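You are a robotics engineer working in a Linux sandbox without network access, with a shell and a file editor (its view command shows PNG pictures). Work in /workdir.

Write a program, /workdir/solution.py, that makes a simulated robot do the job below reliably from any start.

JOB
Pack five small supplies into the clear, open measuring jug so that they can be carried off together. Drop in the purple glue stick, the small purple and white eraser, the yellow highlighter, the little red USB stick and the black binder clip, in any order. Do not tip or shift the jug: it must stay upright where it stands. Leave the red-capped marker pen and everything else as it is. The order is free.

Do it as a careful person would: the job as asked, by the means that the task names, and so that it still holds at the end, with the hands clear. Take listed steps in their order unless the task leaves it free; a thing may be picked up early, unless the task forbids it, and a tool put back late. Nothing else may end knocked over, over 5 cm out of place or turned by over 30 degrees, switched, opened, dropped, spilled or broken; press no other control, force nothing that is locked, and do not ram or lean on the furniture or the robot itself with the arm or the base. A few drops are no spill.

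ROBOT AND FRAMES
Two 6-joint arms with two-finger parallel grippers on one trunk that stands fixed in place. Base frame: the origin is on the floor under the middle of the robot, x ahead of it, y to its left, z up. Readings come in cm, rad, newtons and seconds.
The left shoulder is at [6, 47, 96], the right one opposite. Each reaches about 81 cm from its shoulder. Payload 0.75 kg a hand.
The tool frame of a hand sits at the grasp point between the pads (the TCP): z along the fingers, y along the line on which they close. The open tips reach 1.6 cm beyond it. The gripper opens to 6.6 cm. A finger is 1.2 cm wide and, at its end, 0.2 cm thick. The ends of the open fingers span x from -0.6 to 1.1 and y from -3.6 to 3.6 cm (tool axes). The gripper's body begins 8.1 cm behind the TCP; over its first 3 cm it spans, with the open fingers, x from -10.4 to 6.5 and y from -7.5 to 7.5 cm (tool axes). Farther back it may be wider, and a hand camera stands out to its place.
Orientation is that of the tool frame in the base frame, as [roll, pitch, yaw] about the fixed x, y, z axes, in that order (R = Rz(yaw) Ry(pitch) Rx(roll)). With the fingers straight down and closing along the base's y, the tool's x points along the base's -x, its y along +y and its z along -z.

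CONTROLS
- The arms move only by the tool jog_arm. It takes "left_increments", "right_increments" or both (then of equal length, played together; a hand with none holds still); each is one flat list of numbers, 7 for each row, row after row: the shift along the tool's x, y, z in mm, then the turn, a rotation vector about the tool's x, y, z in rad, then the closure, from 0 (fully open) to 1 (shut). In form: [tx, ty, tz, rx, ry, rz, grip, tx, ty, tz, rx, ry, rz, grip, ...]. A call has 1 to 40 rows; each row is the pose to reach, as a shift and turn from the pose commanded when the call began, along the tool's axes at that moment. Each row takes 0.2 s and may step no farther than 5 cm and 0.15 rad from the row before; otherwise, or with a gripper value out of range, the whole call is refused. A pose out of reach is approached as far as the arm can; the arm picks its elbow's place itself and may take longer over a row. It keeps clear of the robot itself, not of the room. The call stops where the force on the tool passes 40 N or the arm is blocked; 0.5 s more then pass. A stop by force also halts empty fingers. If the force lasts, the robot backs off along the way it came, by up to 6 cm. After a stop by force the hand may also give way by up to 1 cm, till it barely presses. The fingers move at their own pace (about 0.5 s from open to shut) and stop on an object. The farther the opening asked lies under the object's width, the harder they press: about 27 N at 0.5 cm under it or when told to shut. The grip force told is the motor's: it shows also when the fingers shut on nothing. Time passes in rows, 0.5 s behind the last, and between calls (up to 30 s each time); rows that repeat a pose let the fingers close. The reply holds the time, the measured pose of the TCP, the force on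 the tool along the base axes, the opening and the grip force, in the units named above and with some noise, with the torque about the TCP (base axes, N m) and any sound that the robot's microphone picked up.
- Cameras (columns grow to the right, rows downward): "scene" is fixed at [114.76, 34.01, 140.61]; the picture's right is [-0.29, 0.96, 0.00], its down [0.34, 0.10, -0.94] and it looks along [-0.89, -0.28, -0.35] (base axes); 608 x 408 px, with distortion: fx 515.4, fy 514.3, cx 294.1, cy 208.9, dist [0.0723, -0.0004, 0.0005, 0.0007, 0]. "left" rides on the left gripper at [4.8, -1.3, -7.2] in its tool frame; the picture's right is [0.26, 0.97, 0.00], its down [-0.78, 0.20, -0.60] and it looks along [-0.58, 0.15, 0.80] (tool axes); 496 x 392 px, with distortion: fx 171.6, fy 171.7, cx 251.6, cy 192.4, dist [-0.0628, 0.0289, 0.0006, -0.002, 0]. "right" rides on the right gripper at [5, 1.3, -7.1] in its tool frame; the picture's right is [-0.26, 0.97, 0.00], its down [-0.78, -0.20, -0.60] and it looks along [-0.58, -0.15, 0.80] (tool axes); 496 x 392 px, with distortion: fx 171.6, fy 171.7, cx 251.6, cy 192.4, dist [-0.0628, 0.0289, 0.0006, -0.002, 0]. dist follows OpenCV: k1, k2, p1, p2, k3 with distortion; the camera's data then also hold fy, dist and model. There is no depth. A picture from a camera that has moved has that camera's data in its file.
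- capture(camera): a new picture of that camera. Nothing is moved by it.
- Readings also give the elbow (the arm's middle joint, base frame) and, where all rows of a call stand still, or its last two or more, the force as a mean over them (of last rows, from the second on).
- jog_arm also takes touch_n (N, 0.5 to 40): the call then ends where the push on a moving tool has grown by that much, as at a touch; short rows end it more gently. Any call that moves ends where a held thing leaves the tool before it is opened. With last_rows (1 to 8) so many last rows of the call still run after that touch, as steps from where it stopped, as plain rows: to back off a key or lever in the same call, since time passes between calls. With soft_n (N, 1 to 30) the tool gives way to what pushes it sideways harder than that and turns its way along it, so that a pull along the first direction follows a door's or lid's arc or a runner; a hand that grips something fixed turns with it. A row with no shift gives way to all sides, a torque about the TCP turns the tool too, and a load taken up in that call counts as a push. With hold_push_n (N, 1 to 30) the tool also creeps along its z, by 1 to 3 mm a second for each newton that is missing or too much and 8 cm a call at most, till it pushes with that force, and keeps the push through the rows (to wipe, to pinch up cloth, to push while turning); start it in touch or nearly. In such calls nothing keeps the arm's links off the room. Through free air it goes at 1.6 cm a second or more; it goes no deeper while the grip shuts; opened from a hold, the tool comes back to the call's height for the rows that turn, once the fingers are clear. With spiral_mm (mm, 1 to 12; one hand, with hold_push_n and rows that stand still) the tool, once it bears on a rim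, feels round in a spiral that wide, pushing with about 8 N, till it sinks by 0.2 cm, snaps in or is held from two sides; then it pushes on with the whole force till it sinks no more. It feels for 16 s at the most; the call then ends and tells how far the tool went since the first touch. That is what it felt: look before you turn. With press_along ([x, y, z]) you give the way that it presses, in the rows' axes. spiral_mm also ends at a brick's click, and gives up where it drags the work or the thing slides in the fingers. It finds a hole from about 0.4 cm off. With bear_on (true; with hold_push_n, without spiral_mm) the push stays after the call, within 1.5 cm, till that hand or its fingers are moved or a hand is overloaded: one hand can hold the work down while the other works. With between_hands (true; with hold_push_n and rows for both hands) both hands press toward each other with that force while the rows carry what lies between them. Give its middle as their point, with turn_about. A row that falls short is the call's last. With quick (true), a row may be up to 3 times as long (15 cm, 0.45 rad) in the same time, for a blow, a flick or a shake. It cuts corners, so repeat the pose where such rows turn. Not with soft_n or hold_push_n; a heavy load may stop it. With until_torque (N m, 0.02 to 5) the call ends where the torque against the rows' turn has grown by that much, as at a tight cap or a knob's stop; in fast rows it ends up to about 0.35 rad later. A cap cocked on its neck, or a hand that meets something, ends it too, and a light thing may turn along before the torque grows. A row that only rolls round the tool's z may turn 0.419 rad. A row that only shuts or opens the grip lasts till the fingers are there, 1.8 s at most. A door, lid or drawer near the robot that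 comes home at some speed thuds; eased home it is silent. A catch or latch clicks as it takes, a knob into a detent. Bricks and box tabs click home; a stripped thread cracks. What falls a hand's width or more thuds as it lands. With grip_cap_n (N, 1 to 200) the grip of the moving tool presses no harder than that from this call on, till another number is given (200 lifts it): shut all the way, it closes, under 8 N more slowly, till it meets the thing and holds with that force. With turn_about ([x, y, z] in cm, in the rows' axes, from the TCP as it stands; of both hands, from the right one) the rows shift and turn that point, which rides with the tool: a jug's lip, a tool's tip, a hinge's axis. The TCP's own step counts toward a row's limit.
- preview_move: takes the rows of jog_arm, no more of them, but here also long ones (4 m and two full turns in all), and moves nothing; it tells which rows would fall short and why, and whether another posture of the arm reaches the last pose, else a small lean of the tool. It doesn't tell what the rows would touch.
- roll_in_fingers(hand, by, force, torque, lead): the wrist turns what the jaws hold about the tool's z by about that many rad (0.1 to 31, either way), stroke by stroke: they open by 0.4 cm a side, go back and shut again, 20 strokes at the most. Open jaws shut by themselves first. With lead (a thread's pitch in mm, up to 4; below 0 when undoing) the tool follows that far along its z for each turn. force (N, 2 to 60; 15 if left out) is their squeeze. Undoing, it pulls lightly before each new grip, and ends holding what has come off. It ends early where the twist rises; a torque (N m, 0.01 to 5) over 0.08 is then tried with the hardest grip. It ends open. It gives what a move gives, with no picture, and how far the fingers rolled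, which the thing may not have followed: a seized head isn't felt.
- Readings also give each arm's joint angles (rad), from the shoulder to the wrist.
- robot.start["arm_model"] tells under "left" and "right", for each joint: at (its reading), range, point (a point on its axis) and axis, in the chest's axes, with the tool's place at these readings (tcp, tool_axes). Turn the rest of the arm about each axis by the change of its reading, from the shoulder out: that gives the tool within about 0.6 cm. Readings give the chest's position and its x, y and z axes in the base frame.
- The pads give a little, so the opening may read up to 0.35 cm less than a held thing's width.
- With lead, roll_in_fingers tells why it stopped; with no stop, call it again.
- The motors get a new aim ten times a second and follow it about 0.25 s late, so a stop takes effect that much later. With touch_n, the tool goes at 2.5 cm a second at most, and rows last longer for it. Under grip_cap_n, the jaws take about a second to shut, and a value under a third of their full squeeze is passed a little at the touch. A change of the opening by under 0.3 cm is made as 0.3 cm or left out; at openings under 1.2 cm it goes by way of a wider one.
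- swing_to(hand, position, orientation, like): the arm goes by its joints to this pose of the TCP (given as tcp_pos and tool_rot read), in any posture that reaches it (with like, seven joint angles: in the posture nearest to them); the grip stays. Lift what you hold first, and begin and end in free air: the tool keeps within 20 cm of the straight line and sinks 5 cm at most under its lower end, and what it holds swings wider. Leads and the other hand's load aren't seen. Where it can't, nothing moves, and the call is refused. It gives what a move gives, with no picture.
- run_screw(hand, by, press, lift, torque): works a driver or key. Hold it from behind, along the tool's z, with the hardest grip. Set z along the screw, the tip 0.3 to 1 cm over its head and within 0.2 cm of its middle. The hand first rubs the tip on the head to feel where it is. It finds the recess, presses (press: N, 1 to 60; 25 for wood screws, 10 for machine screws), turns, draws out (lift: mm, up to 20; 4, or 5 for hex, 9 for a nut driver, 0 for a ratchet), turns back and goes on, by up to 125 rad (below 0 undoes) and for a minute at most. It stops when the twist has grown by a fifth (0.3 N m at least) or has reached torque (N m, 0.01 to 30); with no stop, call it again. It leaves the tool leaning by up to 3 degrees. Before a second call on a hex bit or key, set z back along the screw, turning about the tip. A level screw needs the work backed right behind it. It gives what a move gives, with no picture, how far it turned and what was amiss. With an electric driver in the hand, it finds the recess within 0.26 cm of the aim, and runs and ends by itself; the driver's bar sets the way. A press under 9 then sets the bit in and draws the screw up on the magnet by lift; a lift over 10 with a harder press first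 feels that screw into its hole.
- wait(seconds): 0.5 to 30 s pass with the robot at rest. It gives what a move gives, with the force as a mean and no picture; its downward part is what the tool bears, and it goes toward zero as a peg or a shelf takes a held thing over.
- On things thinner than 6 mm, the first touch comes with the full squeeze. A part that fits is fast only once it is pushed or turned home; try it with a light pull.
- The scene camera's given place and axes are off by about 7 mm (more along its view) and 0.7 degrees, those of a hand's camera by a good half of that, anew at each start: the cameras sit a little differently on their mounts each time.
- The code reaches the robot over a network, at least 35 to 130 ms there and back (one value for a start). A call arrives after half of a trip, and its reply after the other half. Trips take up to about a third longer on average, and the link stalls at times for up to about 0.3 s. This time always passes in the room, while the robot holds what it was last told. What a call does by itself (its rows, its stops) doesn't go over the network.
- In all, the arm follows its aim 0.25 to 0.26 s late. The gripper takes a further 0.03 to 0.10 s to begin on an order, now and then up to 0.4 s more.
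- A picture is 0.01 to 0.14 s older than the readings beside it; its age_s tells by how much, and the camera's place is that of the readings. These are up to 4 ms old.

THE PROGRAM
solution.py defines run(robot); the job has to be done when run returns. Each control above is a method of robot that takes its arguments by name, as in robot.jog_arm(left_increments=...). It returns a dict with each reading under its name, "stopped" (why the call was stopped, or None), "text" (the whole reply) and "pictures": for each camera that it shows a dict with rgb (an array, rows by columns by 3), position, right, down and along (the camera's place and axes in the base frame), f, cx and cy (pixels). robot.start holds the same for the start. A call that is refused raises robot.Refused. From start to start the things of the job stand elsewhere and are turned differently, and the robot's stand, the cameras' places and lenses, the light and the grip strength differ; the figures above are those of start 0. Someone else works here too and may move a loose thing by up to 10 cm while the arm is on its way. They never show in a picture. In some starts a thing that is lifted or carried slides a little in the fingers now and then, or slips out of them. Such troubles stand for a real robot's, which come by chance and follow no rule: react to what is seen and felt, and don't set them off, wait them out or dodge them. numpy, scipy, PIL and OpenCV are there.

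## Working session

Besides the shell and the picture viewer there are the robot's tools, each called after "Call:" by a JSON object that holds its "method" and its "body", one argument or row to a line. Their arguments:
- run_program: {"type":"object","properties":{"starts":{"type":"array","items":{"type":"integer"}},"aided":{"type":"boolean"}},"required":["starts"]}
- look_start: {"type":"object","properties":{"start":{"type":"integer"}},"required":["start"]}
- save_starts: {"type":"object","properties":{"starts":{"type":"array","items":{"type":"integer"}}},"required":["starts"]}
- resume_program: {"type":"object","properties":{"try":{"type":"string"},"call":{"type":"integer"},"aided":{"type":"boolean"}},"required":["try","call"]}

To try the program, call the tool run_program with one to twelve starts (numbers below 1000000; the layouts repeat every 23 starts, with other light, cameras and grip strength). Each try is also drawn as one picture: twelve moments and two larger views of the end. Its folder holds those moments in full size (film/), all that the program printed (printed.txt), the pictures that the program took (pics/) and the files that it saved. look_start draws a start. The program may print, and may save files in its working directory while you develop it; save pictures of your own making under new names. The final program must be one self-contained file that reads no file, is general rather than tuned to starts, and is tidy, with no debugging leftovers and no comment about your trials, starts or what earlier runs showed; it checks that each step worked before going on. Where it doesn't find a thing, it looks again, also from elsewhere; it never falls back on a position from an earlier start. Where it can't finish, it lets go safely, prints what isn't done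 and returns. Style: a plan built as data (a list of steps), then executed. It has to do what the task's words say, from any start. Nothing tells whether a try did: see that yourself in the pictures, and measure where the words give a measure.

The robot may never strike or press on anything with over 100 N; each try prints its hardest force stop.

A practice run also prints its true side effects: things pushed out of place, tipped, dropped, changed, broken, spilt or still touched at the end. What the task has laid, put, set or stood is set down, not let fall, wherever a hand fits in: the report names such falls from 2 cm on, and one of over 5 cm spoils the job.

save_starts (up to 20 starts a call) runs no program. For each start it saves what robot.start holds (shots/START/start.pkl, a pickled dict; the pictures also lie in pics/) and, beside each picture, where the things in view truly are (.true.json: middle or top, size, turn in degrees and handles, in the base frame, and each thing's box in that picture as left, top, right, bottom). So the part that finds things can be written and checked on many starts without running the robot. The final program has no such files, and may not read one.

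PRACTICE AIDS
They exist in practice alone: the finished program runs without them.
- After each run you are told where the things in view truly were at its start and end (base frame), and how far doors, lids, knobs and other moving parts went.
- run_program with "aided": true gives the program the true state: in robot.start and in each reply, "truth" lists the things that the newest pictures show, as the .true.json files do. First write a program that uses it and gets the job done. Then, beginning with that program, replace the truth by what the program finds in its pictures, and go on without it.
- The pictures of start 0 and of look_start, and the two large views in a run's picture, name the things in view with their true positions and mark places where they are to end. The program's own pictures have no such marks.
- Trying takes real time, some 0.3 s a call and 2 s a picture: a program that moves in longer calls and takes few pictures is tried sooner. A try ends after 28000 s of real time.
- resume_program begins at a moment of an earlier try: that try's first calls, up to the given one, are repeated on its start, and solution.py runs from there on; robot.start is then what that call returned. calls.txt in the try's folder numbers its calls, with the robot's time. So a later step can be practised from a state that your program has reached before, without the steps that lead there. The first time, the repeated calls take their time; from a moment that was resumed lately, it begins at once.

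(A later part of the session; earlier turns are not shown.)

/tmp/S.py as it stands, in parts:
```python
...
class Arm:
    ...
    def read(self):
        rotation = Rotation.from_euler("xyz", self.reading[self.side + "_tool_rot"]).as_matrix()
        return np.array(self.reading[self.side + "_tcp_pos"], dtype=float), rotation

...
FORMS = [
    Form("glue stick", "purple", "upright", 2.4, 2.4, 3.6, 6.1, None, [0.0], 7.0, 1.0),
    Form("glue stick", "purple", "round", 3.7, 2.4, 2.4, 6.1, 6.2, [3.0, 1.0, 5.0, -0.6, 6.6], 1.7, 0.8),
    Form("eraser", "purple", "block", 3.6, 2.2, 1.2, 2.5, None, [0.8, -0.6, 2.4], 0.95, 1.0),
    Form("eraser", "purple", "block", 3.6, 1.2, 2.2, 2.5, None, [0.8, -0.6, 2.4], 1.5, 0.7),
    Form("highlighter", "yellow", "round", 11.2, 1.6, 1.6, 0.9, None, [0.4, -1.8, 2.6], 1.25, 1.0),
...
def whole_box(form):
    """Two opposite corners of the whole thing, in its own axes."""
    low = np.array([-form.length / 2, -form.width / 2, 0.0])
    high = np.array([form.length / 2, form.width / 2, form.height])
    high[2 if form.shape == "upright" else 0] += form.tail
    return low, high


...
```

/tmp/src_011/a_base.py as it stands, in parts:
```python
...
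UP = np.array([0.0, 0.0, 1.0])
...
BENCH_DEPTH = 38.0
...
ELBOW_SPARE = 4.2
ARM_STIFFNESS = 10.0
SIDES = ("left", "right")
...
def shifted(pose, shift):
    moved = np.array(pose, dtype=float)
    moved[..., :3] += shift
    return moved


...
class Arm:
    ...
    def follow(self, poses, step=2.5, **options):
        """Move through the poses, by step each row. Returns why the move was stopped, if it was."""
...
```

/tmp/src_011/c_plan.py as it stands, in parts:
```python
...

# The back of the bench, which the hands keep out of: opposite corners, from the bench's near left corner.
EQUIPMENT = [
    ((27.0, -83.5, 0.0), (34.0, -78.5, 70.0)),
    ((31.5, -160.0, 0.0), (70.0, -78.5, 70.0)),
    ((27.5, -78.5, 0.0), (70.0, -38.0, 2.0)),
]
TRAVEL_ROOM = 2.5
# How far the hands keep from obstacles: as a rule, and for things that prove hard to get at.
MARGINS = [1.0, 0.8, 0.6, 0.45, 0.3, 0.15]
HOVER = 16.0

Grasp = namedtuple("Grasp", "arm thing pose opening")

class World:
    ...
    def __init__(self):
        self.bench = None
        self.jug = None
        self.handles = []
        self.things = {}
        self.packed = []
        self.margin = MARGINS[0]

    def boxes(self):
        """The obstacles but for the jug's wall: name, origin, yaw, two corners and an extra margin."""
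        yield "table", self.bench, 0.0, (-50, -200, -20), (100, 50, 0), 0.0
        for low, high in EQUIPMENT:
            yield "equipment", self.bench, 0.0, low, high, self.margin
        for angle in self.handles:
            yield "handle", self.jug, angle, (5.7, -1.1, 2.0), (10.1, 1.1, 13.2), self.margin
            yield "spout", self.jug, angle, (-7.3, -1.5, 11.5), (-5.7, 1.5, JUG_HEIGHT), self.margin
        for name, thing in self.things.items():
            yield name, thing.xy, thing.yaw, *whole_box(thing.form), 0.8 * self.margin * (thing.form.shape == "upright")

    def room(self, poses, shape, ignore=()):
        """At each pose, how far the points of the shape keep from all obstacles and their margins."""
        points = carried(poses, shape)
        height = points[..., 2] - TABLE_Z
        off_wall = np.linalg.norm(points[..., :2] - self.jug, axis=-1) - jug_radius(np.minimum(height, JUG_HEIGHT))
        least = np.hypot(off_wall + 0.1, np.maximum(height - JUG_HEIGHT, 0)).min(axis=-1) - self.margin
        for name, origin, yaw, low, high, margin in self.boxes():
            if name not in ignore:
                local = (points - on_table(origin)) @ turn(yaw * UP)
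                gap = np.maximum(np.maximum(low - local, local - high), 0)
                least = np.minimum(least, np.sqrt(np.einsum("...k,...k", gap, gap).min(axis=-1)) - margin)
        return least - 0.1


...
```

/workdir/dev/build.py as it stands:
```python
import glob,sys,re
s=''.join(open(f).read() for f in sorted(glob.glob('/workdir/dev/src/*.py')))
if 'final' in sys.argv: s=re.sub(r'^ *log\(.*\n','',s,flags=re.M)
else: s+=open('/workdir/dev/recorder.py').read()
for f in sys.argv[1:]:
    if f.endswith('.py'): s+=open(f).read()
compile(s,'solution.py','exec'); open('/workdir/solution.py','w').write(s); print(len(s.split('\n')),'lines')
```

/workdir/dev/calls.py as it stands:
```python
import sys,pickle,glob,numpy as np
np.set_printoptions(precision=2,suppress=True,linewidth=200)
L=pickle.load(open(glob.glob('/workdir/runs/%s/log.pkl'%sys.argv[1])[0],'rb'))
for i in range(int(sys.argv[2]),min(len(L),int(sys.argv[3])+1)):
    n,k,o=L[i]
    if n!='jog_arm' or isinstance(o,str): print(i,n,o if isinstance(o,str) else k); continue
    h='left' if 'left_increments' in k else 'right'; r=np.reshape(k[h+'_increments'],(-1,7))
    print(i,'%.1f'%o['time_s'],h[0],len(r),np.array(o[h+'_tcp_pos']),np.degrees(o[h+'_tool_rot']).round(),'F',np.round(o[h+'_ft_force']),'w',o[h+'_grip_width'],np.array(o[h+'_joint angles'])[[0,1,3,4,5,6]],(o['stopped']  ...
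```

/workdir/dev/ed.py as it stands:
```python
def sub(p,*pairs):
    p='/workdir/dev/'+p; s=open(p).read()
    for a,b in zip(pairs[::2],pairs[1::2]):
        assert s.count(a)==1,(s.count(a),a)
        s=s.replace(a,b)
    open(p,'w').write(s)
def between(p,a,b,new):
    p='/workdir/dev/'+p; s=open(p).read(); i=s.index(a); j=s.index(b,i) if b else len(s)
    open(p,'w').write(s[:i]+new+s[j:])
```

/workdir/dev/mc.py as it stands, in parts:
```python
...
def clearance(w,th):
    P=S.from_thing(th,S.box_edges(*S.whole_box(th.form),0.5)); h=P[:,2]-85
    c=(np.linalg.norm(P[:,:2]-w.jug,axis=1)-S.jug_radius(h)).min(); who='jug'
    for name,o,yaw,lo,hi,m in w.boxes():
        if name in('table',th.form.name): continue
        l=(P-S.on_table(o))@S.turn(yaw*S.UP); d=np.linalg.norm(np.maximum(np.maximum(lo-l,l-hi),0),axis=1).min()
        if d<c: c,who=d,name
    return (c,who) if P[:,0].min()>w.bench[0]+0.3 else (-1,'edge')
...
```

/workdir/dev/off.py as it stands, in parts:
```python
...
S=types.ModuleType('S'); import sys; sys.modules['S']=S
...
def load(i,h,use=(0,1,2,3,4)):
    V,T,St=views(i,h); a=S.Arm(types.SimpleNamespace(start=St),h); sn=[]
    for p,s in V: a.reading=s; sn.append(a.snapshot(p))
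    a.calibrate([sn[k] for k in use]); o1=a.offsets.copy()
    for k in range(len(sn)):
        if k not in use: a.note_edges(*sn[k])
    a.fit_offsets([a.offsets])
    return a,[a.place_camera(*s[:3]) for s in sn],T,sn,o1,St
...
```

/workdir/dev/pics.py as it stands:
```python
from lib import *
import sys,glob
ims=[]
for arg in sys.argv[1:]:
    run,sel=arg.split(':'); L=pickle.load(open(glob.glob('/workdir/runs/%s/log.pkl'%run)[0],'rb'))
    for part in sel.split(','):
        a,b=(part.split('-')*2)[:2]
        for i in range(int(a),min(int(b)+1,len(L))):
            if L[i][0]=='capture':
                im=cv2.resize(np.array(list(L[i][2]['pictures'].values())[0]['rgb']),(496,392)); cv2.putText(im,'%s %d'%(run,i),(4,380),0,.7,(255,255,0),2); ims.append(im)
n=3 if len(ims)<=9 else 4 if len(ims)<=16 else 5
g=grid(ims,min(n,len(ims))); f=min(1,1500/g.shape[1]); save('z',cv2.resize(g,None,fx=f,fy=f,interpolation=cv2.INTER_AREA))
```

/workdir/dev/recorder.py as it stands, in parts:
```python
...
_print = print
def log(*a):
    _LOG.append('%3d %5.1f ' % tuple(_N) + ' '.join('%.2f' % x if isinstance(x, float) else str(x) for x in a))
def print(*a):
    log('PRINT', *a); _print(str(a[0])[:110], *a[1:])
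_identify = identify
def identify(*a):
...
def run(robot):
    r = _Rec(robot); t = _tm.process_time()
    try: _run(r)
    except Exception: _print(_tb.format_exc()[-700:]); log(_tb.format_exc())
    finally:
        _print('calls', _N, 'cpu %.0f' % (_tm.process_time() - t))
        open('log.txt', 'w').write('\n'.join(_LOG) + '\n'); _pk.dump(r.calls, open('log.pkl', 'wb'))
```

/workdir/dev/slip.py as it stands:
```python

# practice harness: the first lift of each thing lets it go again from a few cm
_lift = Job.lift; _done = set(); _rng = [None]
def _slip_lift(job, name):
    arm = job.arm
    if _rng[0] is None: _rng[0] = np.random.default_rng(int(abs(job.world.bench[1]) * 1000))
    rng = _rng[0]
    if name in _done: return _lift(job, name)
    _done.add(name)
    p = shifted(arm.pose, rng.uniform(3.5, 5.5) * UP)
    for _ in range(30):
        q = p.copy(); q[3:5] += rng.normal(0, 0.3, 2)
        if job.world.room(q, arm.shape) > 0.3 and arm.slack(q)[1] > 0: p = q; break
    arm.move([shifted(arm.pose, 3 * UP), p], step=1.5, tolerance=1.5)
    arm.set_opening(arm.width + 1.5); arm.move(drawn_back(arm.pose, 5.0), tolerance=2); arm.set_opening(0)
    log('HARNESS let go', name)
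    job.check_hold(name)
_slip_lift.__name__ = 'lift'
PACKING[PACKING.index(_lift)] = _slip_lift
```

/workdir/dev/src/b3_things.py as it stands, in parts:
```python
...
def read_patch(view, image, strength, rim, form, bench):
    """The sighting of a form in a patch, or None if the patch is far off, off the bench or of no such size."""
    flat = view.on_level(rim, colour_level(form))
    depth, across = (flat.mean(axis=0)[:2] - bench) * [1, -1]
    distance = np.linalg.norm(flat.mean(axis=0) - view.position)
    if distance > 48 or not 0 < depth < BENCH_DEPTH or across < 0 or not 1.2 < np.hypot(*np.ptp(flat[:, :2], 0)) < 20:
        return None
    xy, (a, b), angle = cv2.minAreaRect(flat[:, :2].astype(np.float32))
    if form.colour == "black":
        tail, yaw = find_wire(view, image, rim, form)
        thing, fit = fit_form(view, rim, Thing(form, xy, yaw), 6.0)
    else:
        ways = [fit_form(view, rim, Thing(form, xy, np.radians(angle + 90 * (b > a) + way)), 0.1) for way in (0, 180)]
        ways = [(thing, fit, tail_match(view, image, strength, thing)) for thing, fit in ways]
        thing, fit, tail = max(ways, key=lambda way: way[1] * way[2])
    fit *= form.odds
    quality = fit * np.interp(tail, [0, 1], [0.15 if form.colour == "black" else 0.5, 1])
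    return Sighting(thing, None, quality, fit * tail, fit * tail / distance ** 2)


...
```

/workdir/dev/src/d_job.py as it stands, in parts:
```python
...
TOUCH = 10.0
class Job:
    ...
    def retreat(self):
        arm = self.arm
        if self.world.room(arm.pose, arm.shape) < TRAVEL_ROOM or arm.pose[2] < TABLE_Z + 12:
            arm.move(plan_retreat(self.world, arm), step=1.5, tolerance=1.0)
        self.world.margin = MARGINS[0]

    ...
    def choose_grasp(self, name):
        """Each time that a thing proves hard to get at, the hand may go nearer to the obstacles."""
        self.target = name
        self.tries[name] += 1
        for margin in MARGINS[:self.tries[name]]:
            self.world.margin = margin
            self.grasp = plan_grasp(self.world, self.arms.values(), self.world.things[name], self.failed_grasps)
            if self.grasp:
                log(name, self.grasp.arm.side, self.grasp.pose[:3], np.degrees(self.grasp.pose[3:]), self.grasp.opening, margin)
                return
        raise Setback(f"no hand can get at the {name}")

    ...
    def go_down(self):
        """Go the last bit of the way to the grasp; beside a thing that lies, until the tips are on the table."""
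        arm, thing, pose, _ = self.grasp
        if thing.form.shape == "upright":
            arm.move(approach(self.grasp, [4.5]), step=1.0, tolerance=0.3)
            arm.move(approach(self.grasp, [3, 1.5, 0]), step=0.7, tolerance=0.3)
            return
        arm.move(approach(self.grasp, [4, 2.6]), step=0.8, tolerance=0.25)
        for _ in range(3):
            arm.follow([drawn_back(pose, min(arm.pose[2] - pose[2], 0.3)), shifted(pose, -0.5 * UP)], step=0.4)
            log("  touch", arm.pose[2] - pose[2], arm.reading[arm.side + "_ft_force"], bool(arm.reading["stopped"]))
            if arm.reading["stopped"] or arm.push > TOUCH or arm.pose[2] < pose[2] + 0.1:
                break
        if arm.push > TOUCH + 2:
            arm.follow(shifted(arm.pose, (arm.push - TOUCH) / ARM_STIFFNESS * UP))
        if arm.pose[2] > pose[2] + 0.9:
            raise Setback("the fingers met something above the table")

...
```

```bash
cd /workdir/dev; python - <<'E'
from ed import *
sub('recorder.py',"""    log('PRINT', *a); _print(str(a[0])[:110], *a[1:])""","""    log('PRINT', *a)
    if a[0].startswith(('All', 'Not')): _print(*a)""","""_print('calls', _N, 'cpu %.0f' % (_tm.process_time() - t))""","""_print('setbacks', sum('PRINT' in l for l in _LOG) - 1, 'cpu %.0f' % (_tm.process_time() - t))""")
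E
cat > prints.py <<'E'
import sys,glob,re
for f in sorted(sum((glob.glob('/workdir/runs/%s/log.txt'%a) for a in sys.argv[1:]),[])):
    o=[]
    for l in open(f):
        if 'PRINT' in l and 'slipped' not in l and 'All five' not in l or 'STOP' in l and 'left the tool' not in l:
            o.append(l.split()[0]+' '+re.sub(r'\bthe ','',l.split(None,3)[3].strip())[:62])
    print(f.split('/')[3],'; '.join(o))
E
python build.py slip.py
```

```text
1456 lines
```

Call:
{"method": "run_program", "body": {
  "starts": [46,48,51,52,53,54],
  "aided": true
}}

```text
start 46: the program ran to its end; ended at 441 s after 293 calls; force stops 0; side effects: none; picture: runs/013_start46/film.png
truly, at the start (base frame, cm): glue stick middle [52.4, 4.6, 89.8], turned -77.0 degrees; measuring jug middle [37.0, 2.2, 92.2], turned 82.0 degrees; eraser middle [35.3, 15.9, 85.6], turned -24.0 degrees; highlighter middle [49.6, -26.7, 85.8], turned 139.0 degrees; usb stick middle [33.3, -14.5, 85.4], turned -41.0 degrees; binder clip middle [39.0, -35.0, 85.8], turned 177.0 degrees; marker pen middle [44.0, 27.0, 85.9], turned 0.0 degrees
truly, at the end (base frame, cm): glue stick middle [36.9, -1.3, 91.0], turned 71.0 degrees; measuring jug middle [37.0, 2.2, 92.2], turned 82.0 degrees; eraser middle [37.2, 3.7, 88.4], turned 82.0 degrees; highlighter middle [37.7, 0.7, 90.0], turned 70.0 degrees; binder clip middle [34.5, 1.0, 89.9], turned -95.0 degrees; marker pen middle [44.0, 27.0, 85.9], turned 0.0 degrees
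truly, parts that move: pen case lid turns from 0 (shut) to 100 (open) degrees: -0 at the start, -0 to -0 on the way, -0 at the end; pen case lid turns from 0 (shut) to 100 (open) degrees: -0 at the start, -0 to -0 on the way, -0 at the end; pen case lid turns from 0 (shut) to 100 (open) degrees: -0 at the start, -0 to -0 on the way, -0 at the end; pen button slides from 0 (shut) to 5 (open) mm: -0 at the start, -0 to -0 on the way, -0 at the end; top drawer unit drawer slides from 0 (shut) to 455 (open) mm: 0 at the start, 0 to 0 on the way, 0 at the end; main switch turns from 0 (shut) to 90 (open) degrees: 90 at the start, 90 to 90 on the way, 90 at the end
All five supplies are in the jug.
setbacks 7 cpu 25

start 48: the program ran to its end; ended at 425 s after 286 calls; force stops 0; side effects: none; picture: runs/013_start48/film.png
truly, at the start (base frame, cm): glue stick middle [53.9, 25.2, 89.8], turned 132.0 degrees; measuring jug middle [39.2, 3.9, 92.2], turned 176.0 degrees; eraser middle [35.8, 18.0, 85.6], turned -48.0 degrees; highlighter middle [50.6, -22.3, 85.8], turned 54.0 degrees; usb stick middle [39.6, -17.3, 85.4], turned 29.0 degrees; binder clip middle [33.7, -24.3, 85.8], turned 75.0 degrees
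truly, at the end (base frame, cm): glue stick middle [39.0, 3.4, 89.5], turned 37.0 degrees; measuring jug middle [39.2, 3.9, 92.2], turned 176.0 degrees; eraser middle [40.6, 6.2, 88.3], turned -137.0 degrees; highlighter middle [41.4, 3.7, 90.1], turned -115.0 degrees; usb stick middle [41.1, 6.1, 90.6], turned -105.0 degrees; binder clip middle [44.3, 4.7, 87.9], turned 104.0 degrees; marker pen middle [44.0, 32.0, 85.9], turned 0.0 degrees
truly, parts that move: pen case lid turns from 0 (shut) to 100 (open) degrees: -0 at the start, -0 to -0 on the way, -0 at the end; pen case lid turns from 0 (shut) to 100 (open) degrees: -0 at the start, -0 to -0 on the way, -0 at the end; pen case lid turns from 0 (shut) to 100 (open) degrees: -0 at the start, -0 to -0 on the way, -0 at the end; emergency stop slides from 0 (shut) to 8 (open) mm: 0 at the start, 0 to 0 on the way, 0 at the end; pen case lid turns from 0 (shut) to 100 (open) degrees: -0 at the start, -0 to -0 on the way, -0 at the end; main switch turns from 0 (shut) to 90 (open) degrees: 90 at the start, 90 to 90 on the way, 90 at the end; top drawer unit drawer slides from 0 (shut) to 455 (open) mm: 0 at the start, 0 to 0 on the way, 0 at the end
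All five supplies are in the jug.
setbacks 6 cpu 24

start 51: the program ran to its end; ended at 444 s after 304 calls; force stops 0; side effects: none; picture: runs/013_start51/film.png
truly, at the start (base frame, cm): glue stick middle [55.1, 15.3, 89.8], turned -168.0 degrees; measuring jug middle [41.0, 3.1, 92.2], turned 164.0 degrees; eraser middle [38.9, 16.5, 85.6], turned 135.0 degrees; highlighter middle [48.6, -10.4, 85.8], turned 162.0 degrees; usb stick middle [38.1, -12.7, 85.4], turned 171.0 degrees; binder clip middle [52.3, -23.4, 85.8], turned 85.0 degrees; marker pen middle [44.0, 32.0, 85.9], turned 0.0 degrees
truly, at the end (base frame, cm): glue stick middle [40.3, 1.4, 89.9], turned 2.0 degrees; measuring jug middle [41.0, 3.1, 92.2], turned 164.0 degrees; highlighter middle [43.1, 2.2, 90.0], turned 40.0 degrees; marker pen middle [44.0, 32.0, 85.9], turned 0.0 degrees
truly, parts that move: pen case lid turns from 0 (shut) to 100 (open) degrees: -0 at the start, -0 to -0 on the way, -0 at the end; pen case lid turns from 0 (shut) to 100 (open) degrees: -0 at the start, -0 to -0 on the way, -0 at the end; pen case lid turns from 0 (shut) to 100 (open) degrees: -0 at the start, -0 to -0 on the way, -0 at the end; pen button slides from 0 (shut) to 5 (open) mm: -0 at the start, -0 to -0 on the way, -0 at the end; main switch turns from 0 (shut) to 90 (open) degrees: 90 at the start, 90 to 90 on the way, 90 at the end
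All five supplies are in the jug.
setbacks 5 cpu 26

start 52: the program ran to its end; ended at 456 s after 270 calls; force stops 1, the hardest at 40 N; side effects: none; picture: runs/013_start52/film.png
truly, at the start (base frame, cm): glue stick middle [56.3, 25.7, 89.8], turned -166.0 degrees; measuring jug middle [45.5, 6.8, 92.2], turned -126.0 degrees; eraser middle [31.5, 21.8, 85.6], turned 94.0 degrees; highlighter middle [43.3, -12.3, 85.8], turned -120.0 degrees; usb stick middle [34.8, -14.7, 85.4], turned 49.0 degrees; binder clip middle [49.3, -30.3, 85.8], turned -10.0 degrees; marker pen middle [44.0, 27.0, 85.9], turned 0.0 degrees
truly, at the end (base frame, cm): glue stick middle [63.9, 20.5, 86.2], turned -106.0 degrees; measuring jug middle [45.5, 6.8, 92.2], turned -126.0 degrees; highlighter middle [46.7, 8.3, 89.7], turned 55.0 degrees; marker pen middle [44.0, 27.0, 85.9], turned 0.0 degrees
truly, parts that move: pen case lid turns from 0 (shut) to 100 (open) degrees: -0 at the start, -0 to -0 on the way, -0 at the end; pen case lid turns from 0 (shut) to 100 (open) degrees: -0 at the start, -0 to -0 on the way, -0 at the end; pen case lid turns from 0 (shut) to 100 (open) degrees: -0 at the start, -0 to -0 on the way, -0 at the end; main switch turns from 0 (shut) to 90 (open) degrees: 90 at the start, 90 to 90 on the way, 90 at the end; laser enable switch turns from 0 (shut) to 90 (open) degrees: 0 at the start, 0 to 0 on the way, 0 at the end; top drawer unit drawer slides from 0 (shut) to 455 (open) mm: 0 at the start, 0 to 0 on the way, 0 at the end; emergency stop slides from 0 (shut) to 8 (open) mm: 0 at the start, 0 to 0 on the way, 0 at the end
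Not done: still to pack: glue stick
setbacks 16 cpu 78

start 53: the program ran to its end; ended at 427 s after 291 calls; force stops 0; side effects: none; picture: runs/013_start53/film.png
truly, at the start (base frame, cm): glue stick middle [54.5, 3.8, 89.8], turned -113.0 degrees; measuring jug middle [41.0, -7.9, 92.2], turned 2.0 degrees; eraser middle [33.3, 4.5, 85.6], turned -121.0 degrees; highlighter middle [52.4, -37.4, 85.8], turned -59.0 degrees; usb stick middle [46.1, -24.2, 85.4], turned 135.0 degrees; binder clip middle [37.7, -25.6, 85.8], turned -25.0 degrees; marker pen middle [44.0, 22.0, 85.9], turned 0.0 degrees
truly, at the end (base frame, cm): glue stick middle [38.3, -7.4, 91.4], turned -169.0 degrees; measuring jug middle [40.9, -8.0, 92.2], turned 3.0 degrees; highlighter middle [39.9, -8.0, 90.0], turned -129.0 degrees; binder clip middle [42.4, -10.9, 89.7], turned 79.0 degrees; marker pen middle [44.0, 22.0, 85.9], turned 0.0 degrees
truly, parts that move: pen case lid turns from 0 (shut) to 100 (open) degrees: -0 at the start, -0 to -0 on the way, -0 at the end; pen case lid turns from 0 (shut) to 100 (open) degrees: -0 at the start, -0 to -0 on the way, -0 at the end; pen case lid turns from 0 (shut) to 100 (open) degrees: -0 at the start, -0 to -0 on the way, -0 at the end; emergency stop slides from 0 (shut) to 8 (open) mm: 0 at the start, 0 to 0 on the way, 0 at the end; pen button slides from 0 (shut) to 5 (open) mm: -0 at the start, -0 to -0 on the way, -0 at the end; top drawer unit drawer slides from 0 (shut) to 455 (open) mm: 0 at the start, 0 to 0 on the way, 0 at the end; main switch turns from 0 (shut) to 90 (open) degrees: 90 at the start, 90 to 90 on the way, 90 at the end
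All five supplies are in the jug.
setbacks 6 cpu 27

start 54: the program ran to its end; ended at 789 s after 527 calls; force stops 0; side effects: none; picture: runs/013_start54/film.png
truly, at the start (base frame, cm): glue stick middle [53.0, 14.2, 89.8], turned 152.0 degrees; measuring jug middle [39.6, 1.6, 92.2], turned -118.0 degrees; eraser middle [33.3, 20.3, 85.6], turned -99.0 degrees; highlighter middle [43.3, -23.7, 85.8], turned -35.0 degrees; usb stick middle [41.3, -13.0, 85.4], turned 179.0 degrees; binder clip middle [40.6, -34.3, 85.8], turned 166.0 degrees; marker pen middle [44.0, 32.0, 85.9], turned 0.0 degrees
truly, at the end (base frame, cm): glue stick middle [39.9, 2.0, 91.5], turned -80.0 degrees; measuring jug middle [39.6, 1.6, 92.2], turned -118.0 degrees; eraser middle [30.5, 21.2, 85.6], turned -43.0 degrees; highlighter middle [40.1, 3.6, 89.7], turned -124.0 degrees; binder clip middle [37.4, 4.4, 92.2], turned 152.0 degrees; marker pen middle [44.0, 32.0, 85.9], turned 0.0 degrees
truly, parts that move: pen case lid turns from 0 (shut) to 100 (open) degrees: -0 at the start, -0 to -0 on the way, -0 at the end; pen case lid turns from 0 (shut) to 100 (open) degrees: -0 at the start, -0 to -0 on the way, -0 at the end; pen case lid turns from 0 (shut) to 100 (open) degrees: -0 at the start, -0 to -0 on the way, -0 at the end; pen button slides from 0 (shut) to 5 (open) mm: -0 at the start, -0 to -0 on the way, -0 at the end; main switch turns from 0 (shut) to 90 (open) degrees: 90 at the start, 90 to 90 on the way, 90 at the end; laser enable switch turns from 0 (shut) to 90 (open) degrees: 0 at the start, 0 to 0 on the way, 0 at the end
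Not done: still to pack: eraser
setbacks 17 cpu 57
```

```bash
cd /workdir/dev; python prints.py '013*'
```

```text
013_start46 54 close_in: highlighter is not where it was; 114 lift: stopped in row 6 (left hand): held thing left tool; comm
013_start48 209 grip: fingers did not get binder clip
013_start51 246 lift: stopped in row 1 (right hand): held thing left tool; com
013_start52 60 stopped in row 1 (right hand): force on tool passed its limit ; 96 choose_grasp: no hand can get at glue stick; 98 choose_grasp: no hand can get at glue stick; 100 choose_grasp: no hand can get at glue stick; 255 choose_grasp: no hand can get at glue stick; 257 choose_grasp: no hand can get at glue stick; 259 choose_grasp: no hand can get at glue stick; 261 choose_grasp: no hand can get at glue stick; 263 choose_grasp: no hand can get at glue stick; 265 choose_grasp: no hand can get at glue stick; 267 choose_grasp: no hand can get at glue stick; 269 choose_grasp: no hand can get at glue stick; 270 Not done: still to pack: glue stick
013_start53 61 close_in: highlighter is not where it was
013_start54 36 close_in: highlighter is not where it was; 175 find: eraser is not to be seen on table; 193 hover: eraser does not show well where it was; 222 find: eraser is not to be seen on table; 359 find: eraser is not to be seen on table; 392 hover: eraser does not show well where it was; 426 hover: eraser does not show well where it was; 439 hover: eraser does not show well where it was; 459 hover: eraser does not show well where it was; 493 hover: eraser does not show well where it was; 505 hover: eraser does not show well where it was; 525 hover: eraser does not show well where it was; 527 Not done: still to pack: eraser
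```

```bash
cd /workdir/dev; python calls.py 013_start52 56 62; awk '$1>=84 && $1<=101' ../runs/013_start52/log.txt | cut -c1-130; awk '$1>=150 && $1<=200' ../runs/013_start54/log.txt | grep -E "era|PRINT" | cut -c1-130; grep bench ../runs/013_start5[24]/log.txt | cut -c1-90; python pics.py 013_start52:94-98 013_start54:193,392,426,439
```

```text
56 93.9 r 1 [ 40.55 -17.47  91.11] [-178.  -30.   59.] F [-9. -8.  1.] w 4.38 [0.6  0.18 1.96 0.45 0.59 2.38] 
57 capture {'camera': 'right'}
58 95.5 r 4 [ 41.2  -16.4   88.64] [-178.  -29.   60.] F [-10.  -8.   2.] w 4.38 [0.62 0.26 1.93 0.47 0.55 2.35] 
59 97.7 r 8 [ 41.99 -15.1   86.41] [-179.  -30.   60.] F [-14. -14.  10.] w 4.4 [0.63 0.34 1.9  0.5  0.48 2.33] 
60 98.5 r 3 [ 41.95 -14.84  86.41] [-179.  -30.   61.] F [ 2.  0. -0.] w 3.56 [0.64 0.34 1.9  0.51 0.48 2.31] stopped in row 1 (right hand): the force on the tool passed 
61 99.9 r 3 [ 41.83 -14.77  86.4 ] [-178.  -30.   60.] F [ 1.  1. -0.] w 1.56 [0.64 0.34 1.9  0.5  0.48 2.32] 
62 101.5 r 5 [ 41.42 -15.08  91.13] [-178.  -28.   61.] F [ -1.  -1. -10.] w 1.56 [0.64 0.25 1.84 0.38 0.64 2.46] 
 85 140.5     saw glu0(56.1,25.4)0.78
 85 140.5   aim [56.14 25.39] [-0.2  -0.13] 176.29
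 88 145.3       truth glue stick [  56.4   25.6   89.9 -166.     0. ]
 88 145.3   grip [ 0.02 -0.11 -0.25] [ 0.29  0.29 -0.14] 2.35 0.80
 89 146.9       truth glue stick [  57.2   25.3   93.2 -165.    11. ]
 90 148.3       truth glue stick [  63.9   20.5   86.2 -106.    90. ]
 92 150.9 HARNESS let go glue stick
 92 150.9 PRINT lift: the glue stick has slipped from the fingers
 96 155.5     saw glu1(67.3,19.2)0.38 mar7(48.7,26.8)0.52 bin8(51.4,58.8)0.09
 96 155.5 PRINT choose_grasp: no hand can get at the glue stick
 98 159.7     saw glu1(67.0,19.0)0.42
 98 159.7 PRINT choose_grasp: no hand can get at the glue stick
100 164.4     saw glu1(67.1,19.0)0.39
100 164.4 PRINT choose_grasp: no hand can get at the glue stick
100 164.4     saw 
100 164.4 eraser left [31.68 21.72 86.6 ] [  0.    -0.   -84.21] 5.00 1.00
175 278.3 PRINT find: the eraser is not to be seen on the table
182 289.9     saw era3(29.7,21.8)0.10 mar7(48.4,31.8)0.66
184 292.3     saw era3(29.7,21.8)0.10 mar7(48.4,31.8)0.56
190 302.3     saw era2(29.9,21.6)0.30
190 302.3 eraser left [29.53 21.94 86.6 ] [  0.    -0.   -44.33] 5.00 1.00
193 307.0 PRINT hover: the eraser does not show well where it was
../runs/013_start52/log.txt: 29  42.6 bench [30.16 58.48] handles [234.] ['eraser', 'glue 
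../runs/013_start54/log.txt: 29  41.8 bench [29.84 62.45] handles [240. 324.] ['eraser', '
```

View /workdir/pics/z.png

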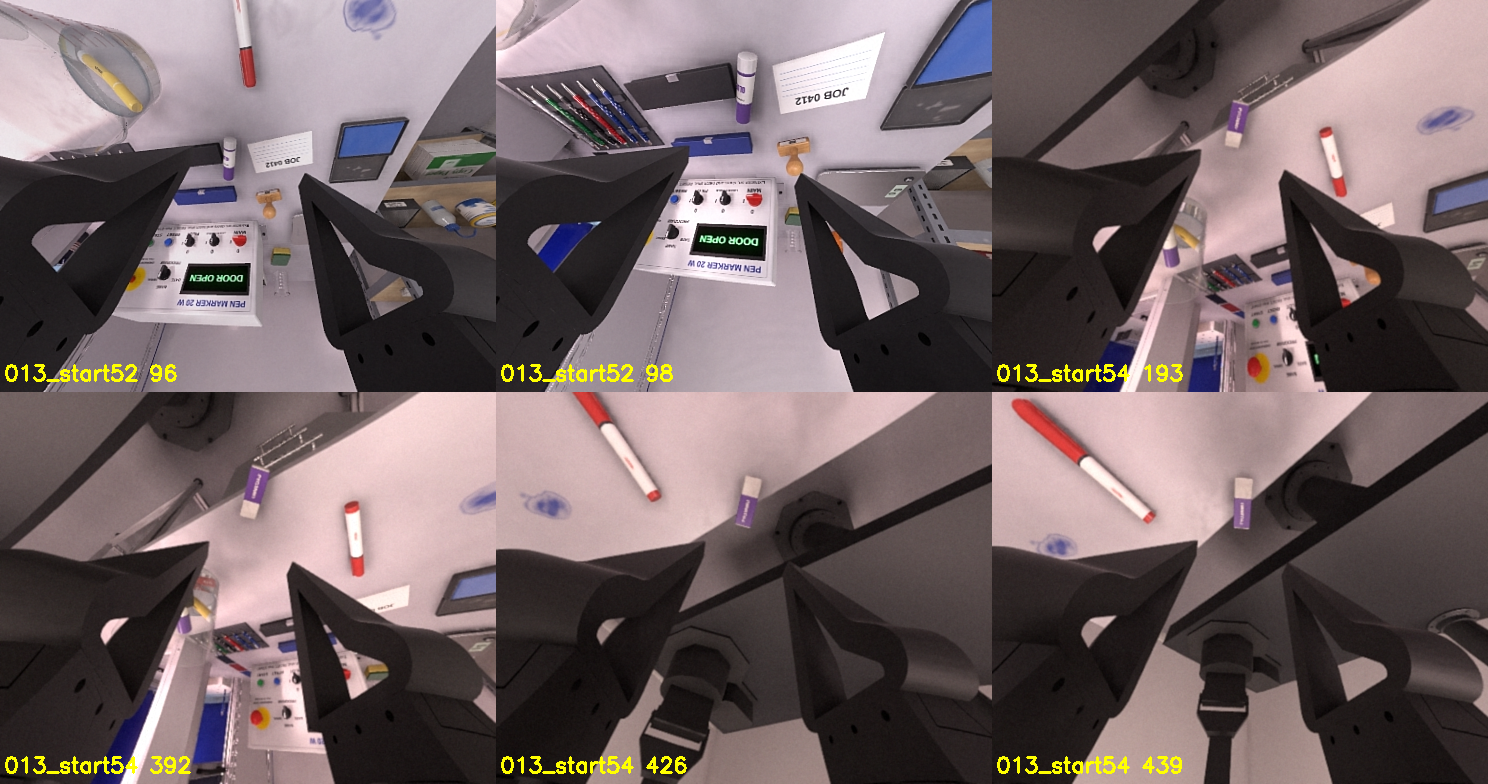

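```bash
cd /workdir/dev; cat > closing.py <<'E'
import sys,pickle,glob,numpy as np
from scipy.spatial.transform import Rotation as R
np.set_printoptions(precision=2,suppress=True,linewidth=200)
D=[]
for f in sorted(sum((glob.glob('/workdir/runs/%s/log.pkl'%a) for a in sys.argv[1:]),[])):
    L=[c for c in pickle.load(open(f,'rb')) if c[0]=='jog_arm' and not isinstance(c[2],str)]
    for i in range(3,len(L)):
        h='left' if 'left_increments' in L[i][1] else 'right'
        if any(h+'_increments' not in L[j][1] for j in (i-1,i-2)): continue
        r,rp=(np.reshape(L[j][1][h+'_increments'],(-1,7)) for j in (i,i-1)); a,b,c=(L[j][2] for j in (i-2,i-1,i)); P=lambda o:np.array(o[h+'_tcp_pos'])
        if r[0,6]==1 and rp[0,6]<1 and P(b)[2]<88:
            up=(R.from_euler('xyz',a[h+'_tool_rot']).apply(rp[-1,:3])/10)[2]; un=len(rp)==1 and up>0; M=R.from_euler('xyz',b[h+'_tool_rot']).as_matrix()
            D.append([up*un,(P(b)-P(a))[2]*un,(a if un else b)[h+'_ft_force'][2],b[h+'_ft_force'][2],np.linalg.norm(b[h+'_ft_force']),np.linalg.norm(c[h+'_ft_force']),abs((P(c)-P(b))@M[:,1]),(P(c)-P(b))[2],np.degrees(np.arccos(-M[2,2])),np.degrees(abs(np.arcsin(M[2,1]))),bool(c['stopped'])])
D=np.array(D); print('cmd_up rise Fz_touch Fz_before |F|before |F|after side dz lean roll stop'); print(D[D[:,-1]>0])
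for lo,hi in((-1,0),(0,.35),(.35,.5),(.5,.7),(.7,1),(1,9)):
    d=D[(D[:,0]>lo)&(D[:,0]<=hi)]
    if len(d): print(hi,len(d),d.mean(0),'max rise %.2f side %.2f'%(d[:,1].max(),d[:,6].max()))
E
python closing.py '01*'
```

```text
cmd_up rise Fz_touch Fz_before |F|before |F|after side dz lean roll stop
[[-0.   -0.    8.8   8.8  15.42  1.42  0.19 -0.01 27.03  1.36  1.  ]
 [-0.   -0.   10.5  10.5  19.29  2.63  0.21 -0.01 37.67  3.8   1.  ]
 [-0.   -0.   10.5  10.5  22.04  1.58  0.16  0.   29.54  1.23  1.  ]]
0 52 [ 0.    0.    3.63  3.63 11.52 10.09  0.11 -0.02 19.83  4.28  0.06] max rise -0.00 side 0.29
0.35 14 [ 0.21 -0.    6.7   4.12  9.15  7.03  0.06 -0.02 14.23  3.57  0.  ] max rise 0.02 side 0.27
0.5 16 [ 0.44 -0.   14.45  7.82 14.41 11.6   0.12 -0.08 21.2   5.68  0.  ] max rise 0.01 side 0.32
0.7 17 [ 0.61  0.   16.14  7.12  9.72  9.7   0.1  -0.05 13.73  3.4   0.  ] max rise 0.02 side 0.31
1 51 [ 0.83  0.01 18.34  3.1   6.52  7.11  0.07  0.   11.39  2.09  0.  ] max rise 0.14 side 0.32
9 38 [ 1.25  0.03 22.5  -1.65  5.16  4.46  0.1   0.01  9.58  2.09  0.  ] max rise 0.15 side 0.29
```

```bash
cd /workdir/dev; python - <<'E'
from ed import *
sub('src/a_base.py','ARM_STIFFNESS = 10.0','# How much harder (N) the fingers press on the table for each cm that they are told to go down.\nARM_STIFFNESS = 18.0')
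sub('src/d_job.py','''        if arm.push > TOUCH + 2:
            arm.follow(shifted(arm.pose, (arm.push - TOUCH) / ARM_STIFFNESS * UP))
''','''        arm.follow(shifted(arm.pose, max(arm.push, 0) / ARM_STIFFNESS * UP))
''','beside a thing that lies, until the tips are on the table."""','beside a thing that lies, until the tips barely touch the table."""',
'self.world.margin = MARGINS[0]','self.world.caution = CAUTIONS[0]',
'''        for margin in MARGINS[:self.tries[name]]:
            self.world.margin = margin
''','''        for caution in CAUTIONS[:self.tries[name]]:
            self.world.caution = caution
''','self.grasp.opening, margin)','self.grasp.opening, tuple(caution))')
sub('src/c_plan.py','''EQUIPMENT = [
    ((27.0, -83.5, 0.0), (34.0, -78.5, 70.0)),
    ((31.5, -160.0, 0.0), (70.0, -78.5, 70.0)),
    ((27.5, -78.5, 0.0), (70.0, -38.0, 2.0)),
]''','''EQUIPMENT = {
    "post": ((27.0, -83.5, 0.0), (34.0, -78.5, 70.0)),
    "cabinet": ((31.5, -160.0, 0.0), (70.0, -78.5, 70.0)),
    "pens": ((27.5, -78.5, 0.0), (70.0, -38.0, 2.0)),
}''','''# How far the hands keep from obstacles: as a rule, and for things that prove hard to get at.
MARGINS = [1.0, 0.8, 0.6, 0.45, 0.3, 0.15]
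''','''# How far the hands keep from obstacles, and what they may brush: as a rule, and for things that prove hard to get at.
Caution = namedtuple("Caution", "margin brush", defaults=[()])
CAUTIONS = [Caution(1.0), Caution(0.8), Caution(0.6), Caution(0.45), Caution(0.45, ("pens",)),
            Caution(0.3, ("pens",)), Caution(0.15, ("pens", "marker pen"))]
''','self.margin = MARGINS[0]','self.caution = CAUTIONS[0]',
'''        yield "table", self.bench, 0.0, (-50, -200, -20), (100, 50, 0), 0.0
        for low, high in EQUIPMENT:
            yield "equipment", self.bench, 0.0, low, high, self.margin
''','''        margin = self.caution.margin
        yield "table", self.bench, 0.0, (-50, -200, -20), (100, 50, 0), 0.0
        for name, (low, high) in EQUIPMENT.items():
            yield name, self.bench, 0.0, low, high, margin
''','13.2), self.margin','13.2), margin','JUG_HEIGHT), self.margin','JUG_HEIGHT), margin','0.8 * self.margin','0.8 * margin','.min(axis=-1) - self.margin','.min(axis=-1) - self.caution.margin','if name not in ignore:','if name not in ignore + self.caution.brush:')
sub('src/b3_things.py','''    if distance > 48 or not 0 < depth < BENCH_DEPTH or across < 0 or not 1.2 < np.hypot(*np.ptp(flat[:, :2], 0)) < 20:
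        return None
''','''    on_bench = across > 0 and (0 if form.colour == "black" else -4) < depth < BENCH_DEPTH
    if distance > 48 or not on_bench or not 1.2 < np.hypot(*np.ptp(flat[:, :2], axis=0)) < 20:
        return None
''')
E
grep -n MARGINS src/*.py mc.py; cat mc.py; python pics.py 013_start52:98 013_start54:22,26 011_start23:7,9,15
```

```text
mc.py:45:    for w.margin in S.MARGINS[::5]:
# Monte Carlo of planning: jittered layouts, optionally with one thing moved
import sys,pickle,glob,types,time,numpy as np
from off import S
np.set_printoptions(precision=1,suppress=True,linewidth=200)
F={'glue stick':0,'eraser':2,'highlighter':4,'usb stick':5,'marker pen':6,'binder clip':7}
def layouts():
    try: return pickle.load(open('/tmp/lay.pkl','rb'))
    except: pass
    out=[]
    for i in range(12):
        L=pickle.load(open(glob.glob('/workdir/runs/00[89]_start%d/log.pkl'%i)[0],'rb')); T={}
        for n,k,o in L[:30]:
            for t in o.get('truth',[]): T.setdefault(t['name'],t)
        out.append((T,{k:v for k,v in L[0][2].items() if k!='pictures'}))
    pickle.dump(out,open('/tmp/lay.pkl','wb')); return out
def place(form,c,yaw): return S.Thing(form,np.array(c[:2])-(0 if form.shape=='upright' else form.tail/2)*S.heading(np.float64(yaw))[:2],yaw)
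def clearance(w,th):
    P=S.from_thing(th,S.box_edges(*S.whole_box(th.form),0.5)); h=P[:,2]-85
    c=(np.linalg.norm(P[:,:2]-w.jug,axis=1)-S.jug_radius(h)).min(); who='jug'
    for name,o,yaw,lo,hi,m in w.boxes():
        if name in('table',th.form.name): continue
        l=(P-S.on_table(o))@S.turn(yaw*S.UP); d=np.linalg.norm(np.maximum(np.maximum(lo-l,l-hi),0),axis=1).min()
        if d<c: c,who=d,name
    return (c,who) if P[:,0].min()>w.bench[0]+0.3 else (-1,'edge')
def case(seed,moved):
    rng=np.random.default_rng(seed); T,St=LAY[seed%12]; w=S.World(); m=np.array(T['marker pen']['centre'][:2]); w.bench=m+[-14,31]
    J=T['measuring jug']; a=rng.uniform(-np.pi,np.pi); w.jug=np.array(J['centre'][:2])-1.4*S.heading(np.float64(a))[:2]; w.handles=a+np.radians([-6,0,6])
    w.things['marker pen']=place(S.FORMS[6],m,np.pi); cs={}
    for n,k in F.items():
        if k==6: continue
        for _ in range(500):
            c=T[n]['centre'][:2]+rng.uniform(-4,4,2); th=place(S.FORMS[k],c,rng.uniform(-np.pi,np.pi))
            if clearance(w,th)[0]>1.4 and np.linalg.norm(c-J['centre'][:2])>12 and c[0]-w.bench[0]<25.3: break
        w.things[th.form.name]=th; cs[th.form.name]=c
    name=S.SUPPLIES[(seed//12)%5]; th=w.things[name]
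    while moved:
        th=place(th.form,cs[name]+rng.uniform(5,10)*S.heading(np.float64(rng.uniform(0,7)))[:2],w.things[name].yaw+rng.uniform(-.4,.4))
        if clearance(w,th)[0]>0.4: break
    w.things[name]=th
    for n in S.SUPPLIES[:S.SUPPLIES.index(name)]: del w.things[n]; w.packed.append(n)
    return w,[S.Arm(types.SimpleNamespace(start=St),h) for h in('left','right')],th
LAY=layouts()
def one(a):
    seed,moved=a; w,arms,th=case(seed,moved); t=time.time()
    for w.margin in S.MARGINS[::5]:
        if S.plan_grasp(w,arms,th,[]): return seed,True,time.time()-t
    return seed,False,time.time()-t
if __name__=='__main__':
    from multiprocessing import Pool
    for moved in(0,1):
        with Pool(2) as p: R=p.map(one,[(s,moved) for s in range(int(sys.argv[1]))])
        bad=[s for s,ok,t in R if not ok]; print('moved',moved,'infeasible',len(bad),'of',len(R),'time',np.percentile([r[2] for r in R],[50,90,100]))
        for s in bad:
            w,arms,th=case(s,moved); print('  ',s,th.form.name,(th.xy-w.bench)*[1,-1],'x %.0f'%th.xy[0],round(np.degrees(S.wrap(th.yaw))),'%.1f %s'%clearance(w,th),'from jug',th.xy-w.jug)
```

View /workdir/pics/z.png

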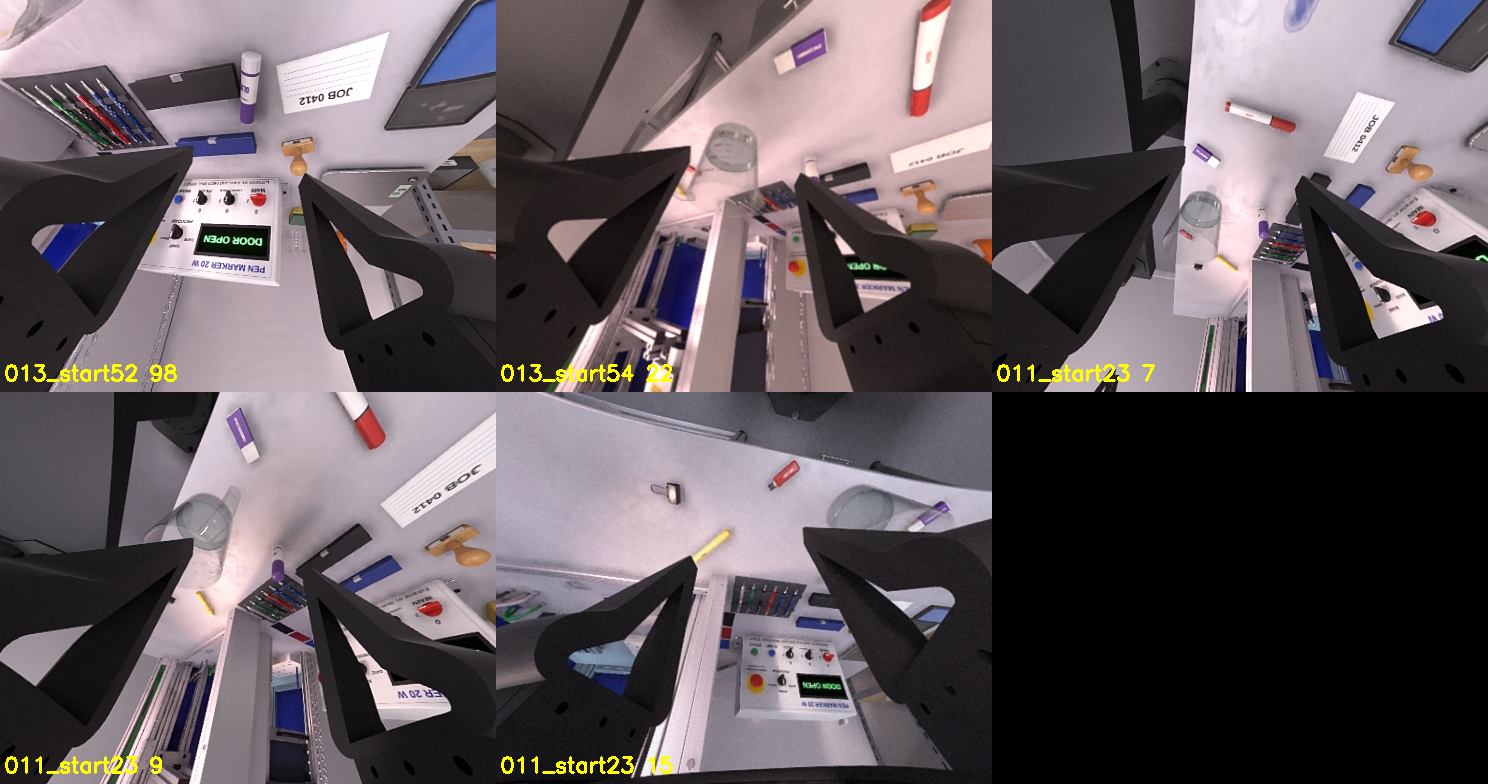

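```bash
cd /workdir/dev; python - <<'E'
import pickle,numpy as np
from collections import defaultdict
np.set_printoptions(precision=1,suppress=True,linewidth=200)
D=defaultdict(list)
for T,_ in pickle.load(open('/tmp/lay.pkl','rb')):
    b=np.array(T['marker pen']['centre'])+[-14,31,-.9]
    for n,t in T.items():
        if 'centre' in t: D[n].append([*(np.array(t['centre'])-b),*t.get('size',[0,0,0]),t.get('yaw',0)])
for n,a in D.items():
    a=np.array(a)
    if a[:,0].min()<65 and -100<a[0,1]<5 and a[0,2]>-1: print(n,len(a),a[:,:3].min(0),a[:,:2].max(0),a[0,3:])
E
```

```text
glue stick 12 [  4.5 -53.4   4.8] [ 26.3 -32.3] [  2.5   2.4   9.7 -77. ]
measuring jug 12 [  6.7 -62.4   7.2] [ 16.6 -51.2] [17.3 12.  14.5 82. ]
eraser 12 [  1.5 -48.5   0.6] [ 20.  -33.5] [  6.2   2.2   1.2 -24. ]
highlighter 12 [ 13.3 -90.4   0.8] [ 23.7 -69. ] [ 12.2   1.7   1.7 139. ]
usb stick 12 [  2.3 -82.2   0.4] [ 21.1 -67.7] [  5.8   1.8   0.9 -41. ]
binder clip 12 [  3.7 -97.3   0.8] [ 22.3 -78.6] [  3.2   5.3   1.7 177. ]
marker pen 12 [ 14.  -31.    0.9] [ 14. -31.] [13.5  2.   1.8  0. ]
index card 12 [ 33.  -28.    0.1] [ 33. -28.] [ 12.7   7.6   0.2 -86. ]
ink pad 12 [ 36.  -10.    0.8] [ 36. -10.] [ 11.   14.4   1.6 -90. ]
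pen case lid 12 [ 31.8 -47.    1.9] [ 31.8 -47. ] [0. 0. 0. 0.]
pen case 12 [ 32.  -47.    0.8] [ 32. -47.] [ 16.5   4.    1.7 -90. ]
rubber stamp 10 [ 46.  -30.    3.9] [ 46. -30.] [  6.2   3.2   7.8 -80. ]
blank ballpoint pen 12 [ 34.9 -75.5   1.2] [ 34.9 -60.4] [  1.5   1.   12.7 -90. ]
pen tray 12 [ 35.5 -68.    0.5] [ 35.5 -68. ] [ 20.   16.    1.1 -90. ]
pen button 2 [ 41.8 -75.5   1. ] [ 41.8 -72.5] [0. 0. 0. 0.]
```

```bash
cd /workdir/dev; python - <<'E'
from ed import *
between('src/c_plan.py','# The back of the bench','TRAVEL_ROOM =','''# The back of the bench, which the hands keep out of: opposite corners, from the bench's near left corner.
TALL_EQUIPMENT = {
    "post": ((27.0, -83.5, 0.0), (34.0, -78.5, 70.0)),
    "cabinet": ((31.5, -160.0, 0.0), (70.0, -78.5, 70.0)),
    "stamp and control box": ((44.0, -78.5, 0.0), (70.0, -26.0, 20.0)),
}
FLAT_EQUIPMENT = {
    "pen tray": ((27.5, -78.5, -5.0), (44.0, -58.0, 1.8)),
    "pen cases": ((29.8, -55.5, -5.0), (44.0, -38.5, 2.5)),
    "ink pad": ((28.5, -16.0, -5.0), (43.5, -4.0, 1.6)),
}
''')
between('src/c_plan.py','# How far the hands keep from','HOVER =','''# How far the hands keep from obstacles, and how far they may brush into flat ones:
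# as a rule, and then for things that prove harder and harder to get at.
Caution = namedtuple("Caution", "margin brush", defaults=[0.0])
CAUTIONS = [Caution(1.0), Caution(0.8), Caution(0.6), Caution(0.45, 0.3), Caution(0.45, 0.9), Caution(0.3, 1.5),
            Caution(0.15, 2.5)]
''')
sub('src/c_plan.py','        margin = self.caution.margin\n','        margin, brush = self.caution\n',
'''        for name, (low, high) in EQUIPMENT.items():
            yield name, self.bench, 0.0, low, high, margin
''','''        for name, (low, high) in (TALL_EQUIPMENT | FLAT_EQUIPMENT).items():
            yield name, self.bench, 0.0, low, high, margin - brush * (name in FLAT_EQUIPMENT)
''','''            yield name, thing.xy, thing.yaw, *whole_box(thing.form), 0.8 * margin * (thing.form.shape == "upright")
''','''            yield name, xy, yaw, *whole_box(form), 0.8 * margin if form.shape == "upright" else -brush
''','for name, thing in self.things.items():','for name, (form, xy, yaw) in self.things.items():',
'ignore + self.caution.brush','ignore',
'''                gap = np.maximum(np.maximum(low - local, local - high), 0)
                least = np.minimum(least, np.sqrt(np.einsum("...k,...k", gap, gap).min(axis=-1)) - margin)
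''','''                gaps = np.maximum(low - local, local - high)
                distance = np.linalg.norm(np.maximum(gaps, 0), axis=-1) + np.minimum(gaps.max(axis=-1), 0)
                least = np.minimum(least, distance.min(axis=-1) - margin)
''')
s=open('src/c_plan.py').read().replace('(TALL_EQUIPMENT | FLAT_EQUIPMENT)','{**TALL_EQUIPMENT, **FLAT_EQUIPMENT}'); open('src/c_plan.py','w').write(s)
sub('mc.py',"'marker pen':6,'binder clip':7","'marker pen':7,'binder clip':8",'S.FORMS[6]','S.FORMS[7]','if k==6','if k==7','for w.margin in S.MARGINS[::5]','for w.caution in S.CAUTIONS[::6]',
"    while moved:\n","    if moved==2: name='glue stick'; th=w.things[name]._replace(form=S.FORMS[1])\n    while moved:\n","rng.uniform(5,10)*","rng.uniform(5,10+8*(moved==2))*","for moved in(0,1)","for moved in(0,1,2)","clearance(w,th)[0]>0.4","clearance(w,th)[0]>0.2")
E
time python mc.py 240
```

```text
moved 0 infeasible 0 of 240 time [0.5 1.9 5.8]
moved 1 infeasible 3 of 240 time [0.5 2.3 4. ]
   72 glue stick [17.7 61. ] x 48 6 3.7 spout from jug [10. -4.]
   125 highlighter [17.9 62.5] x 48 -120 0.5 jug from jug [ 6.1 -1.5]
   139 glue stick [25.  58.7] x 55 -176 1.2 pen tray from jug [15.3  1.5]
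moved 2 infeasible 0 of 240 time [0.7 2.4 7. ]
real	5m38.415s
user	10m19.362s
sys	0m11.298s
```

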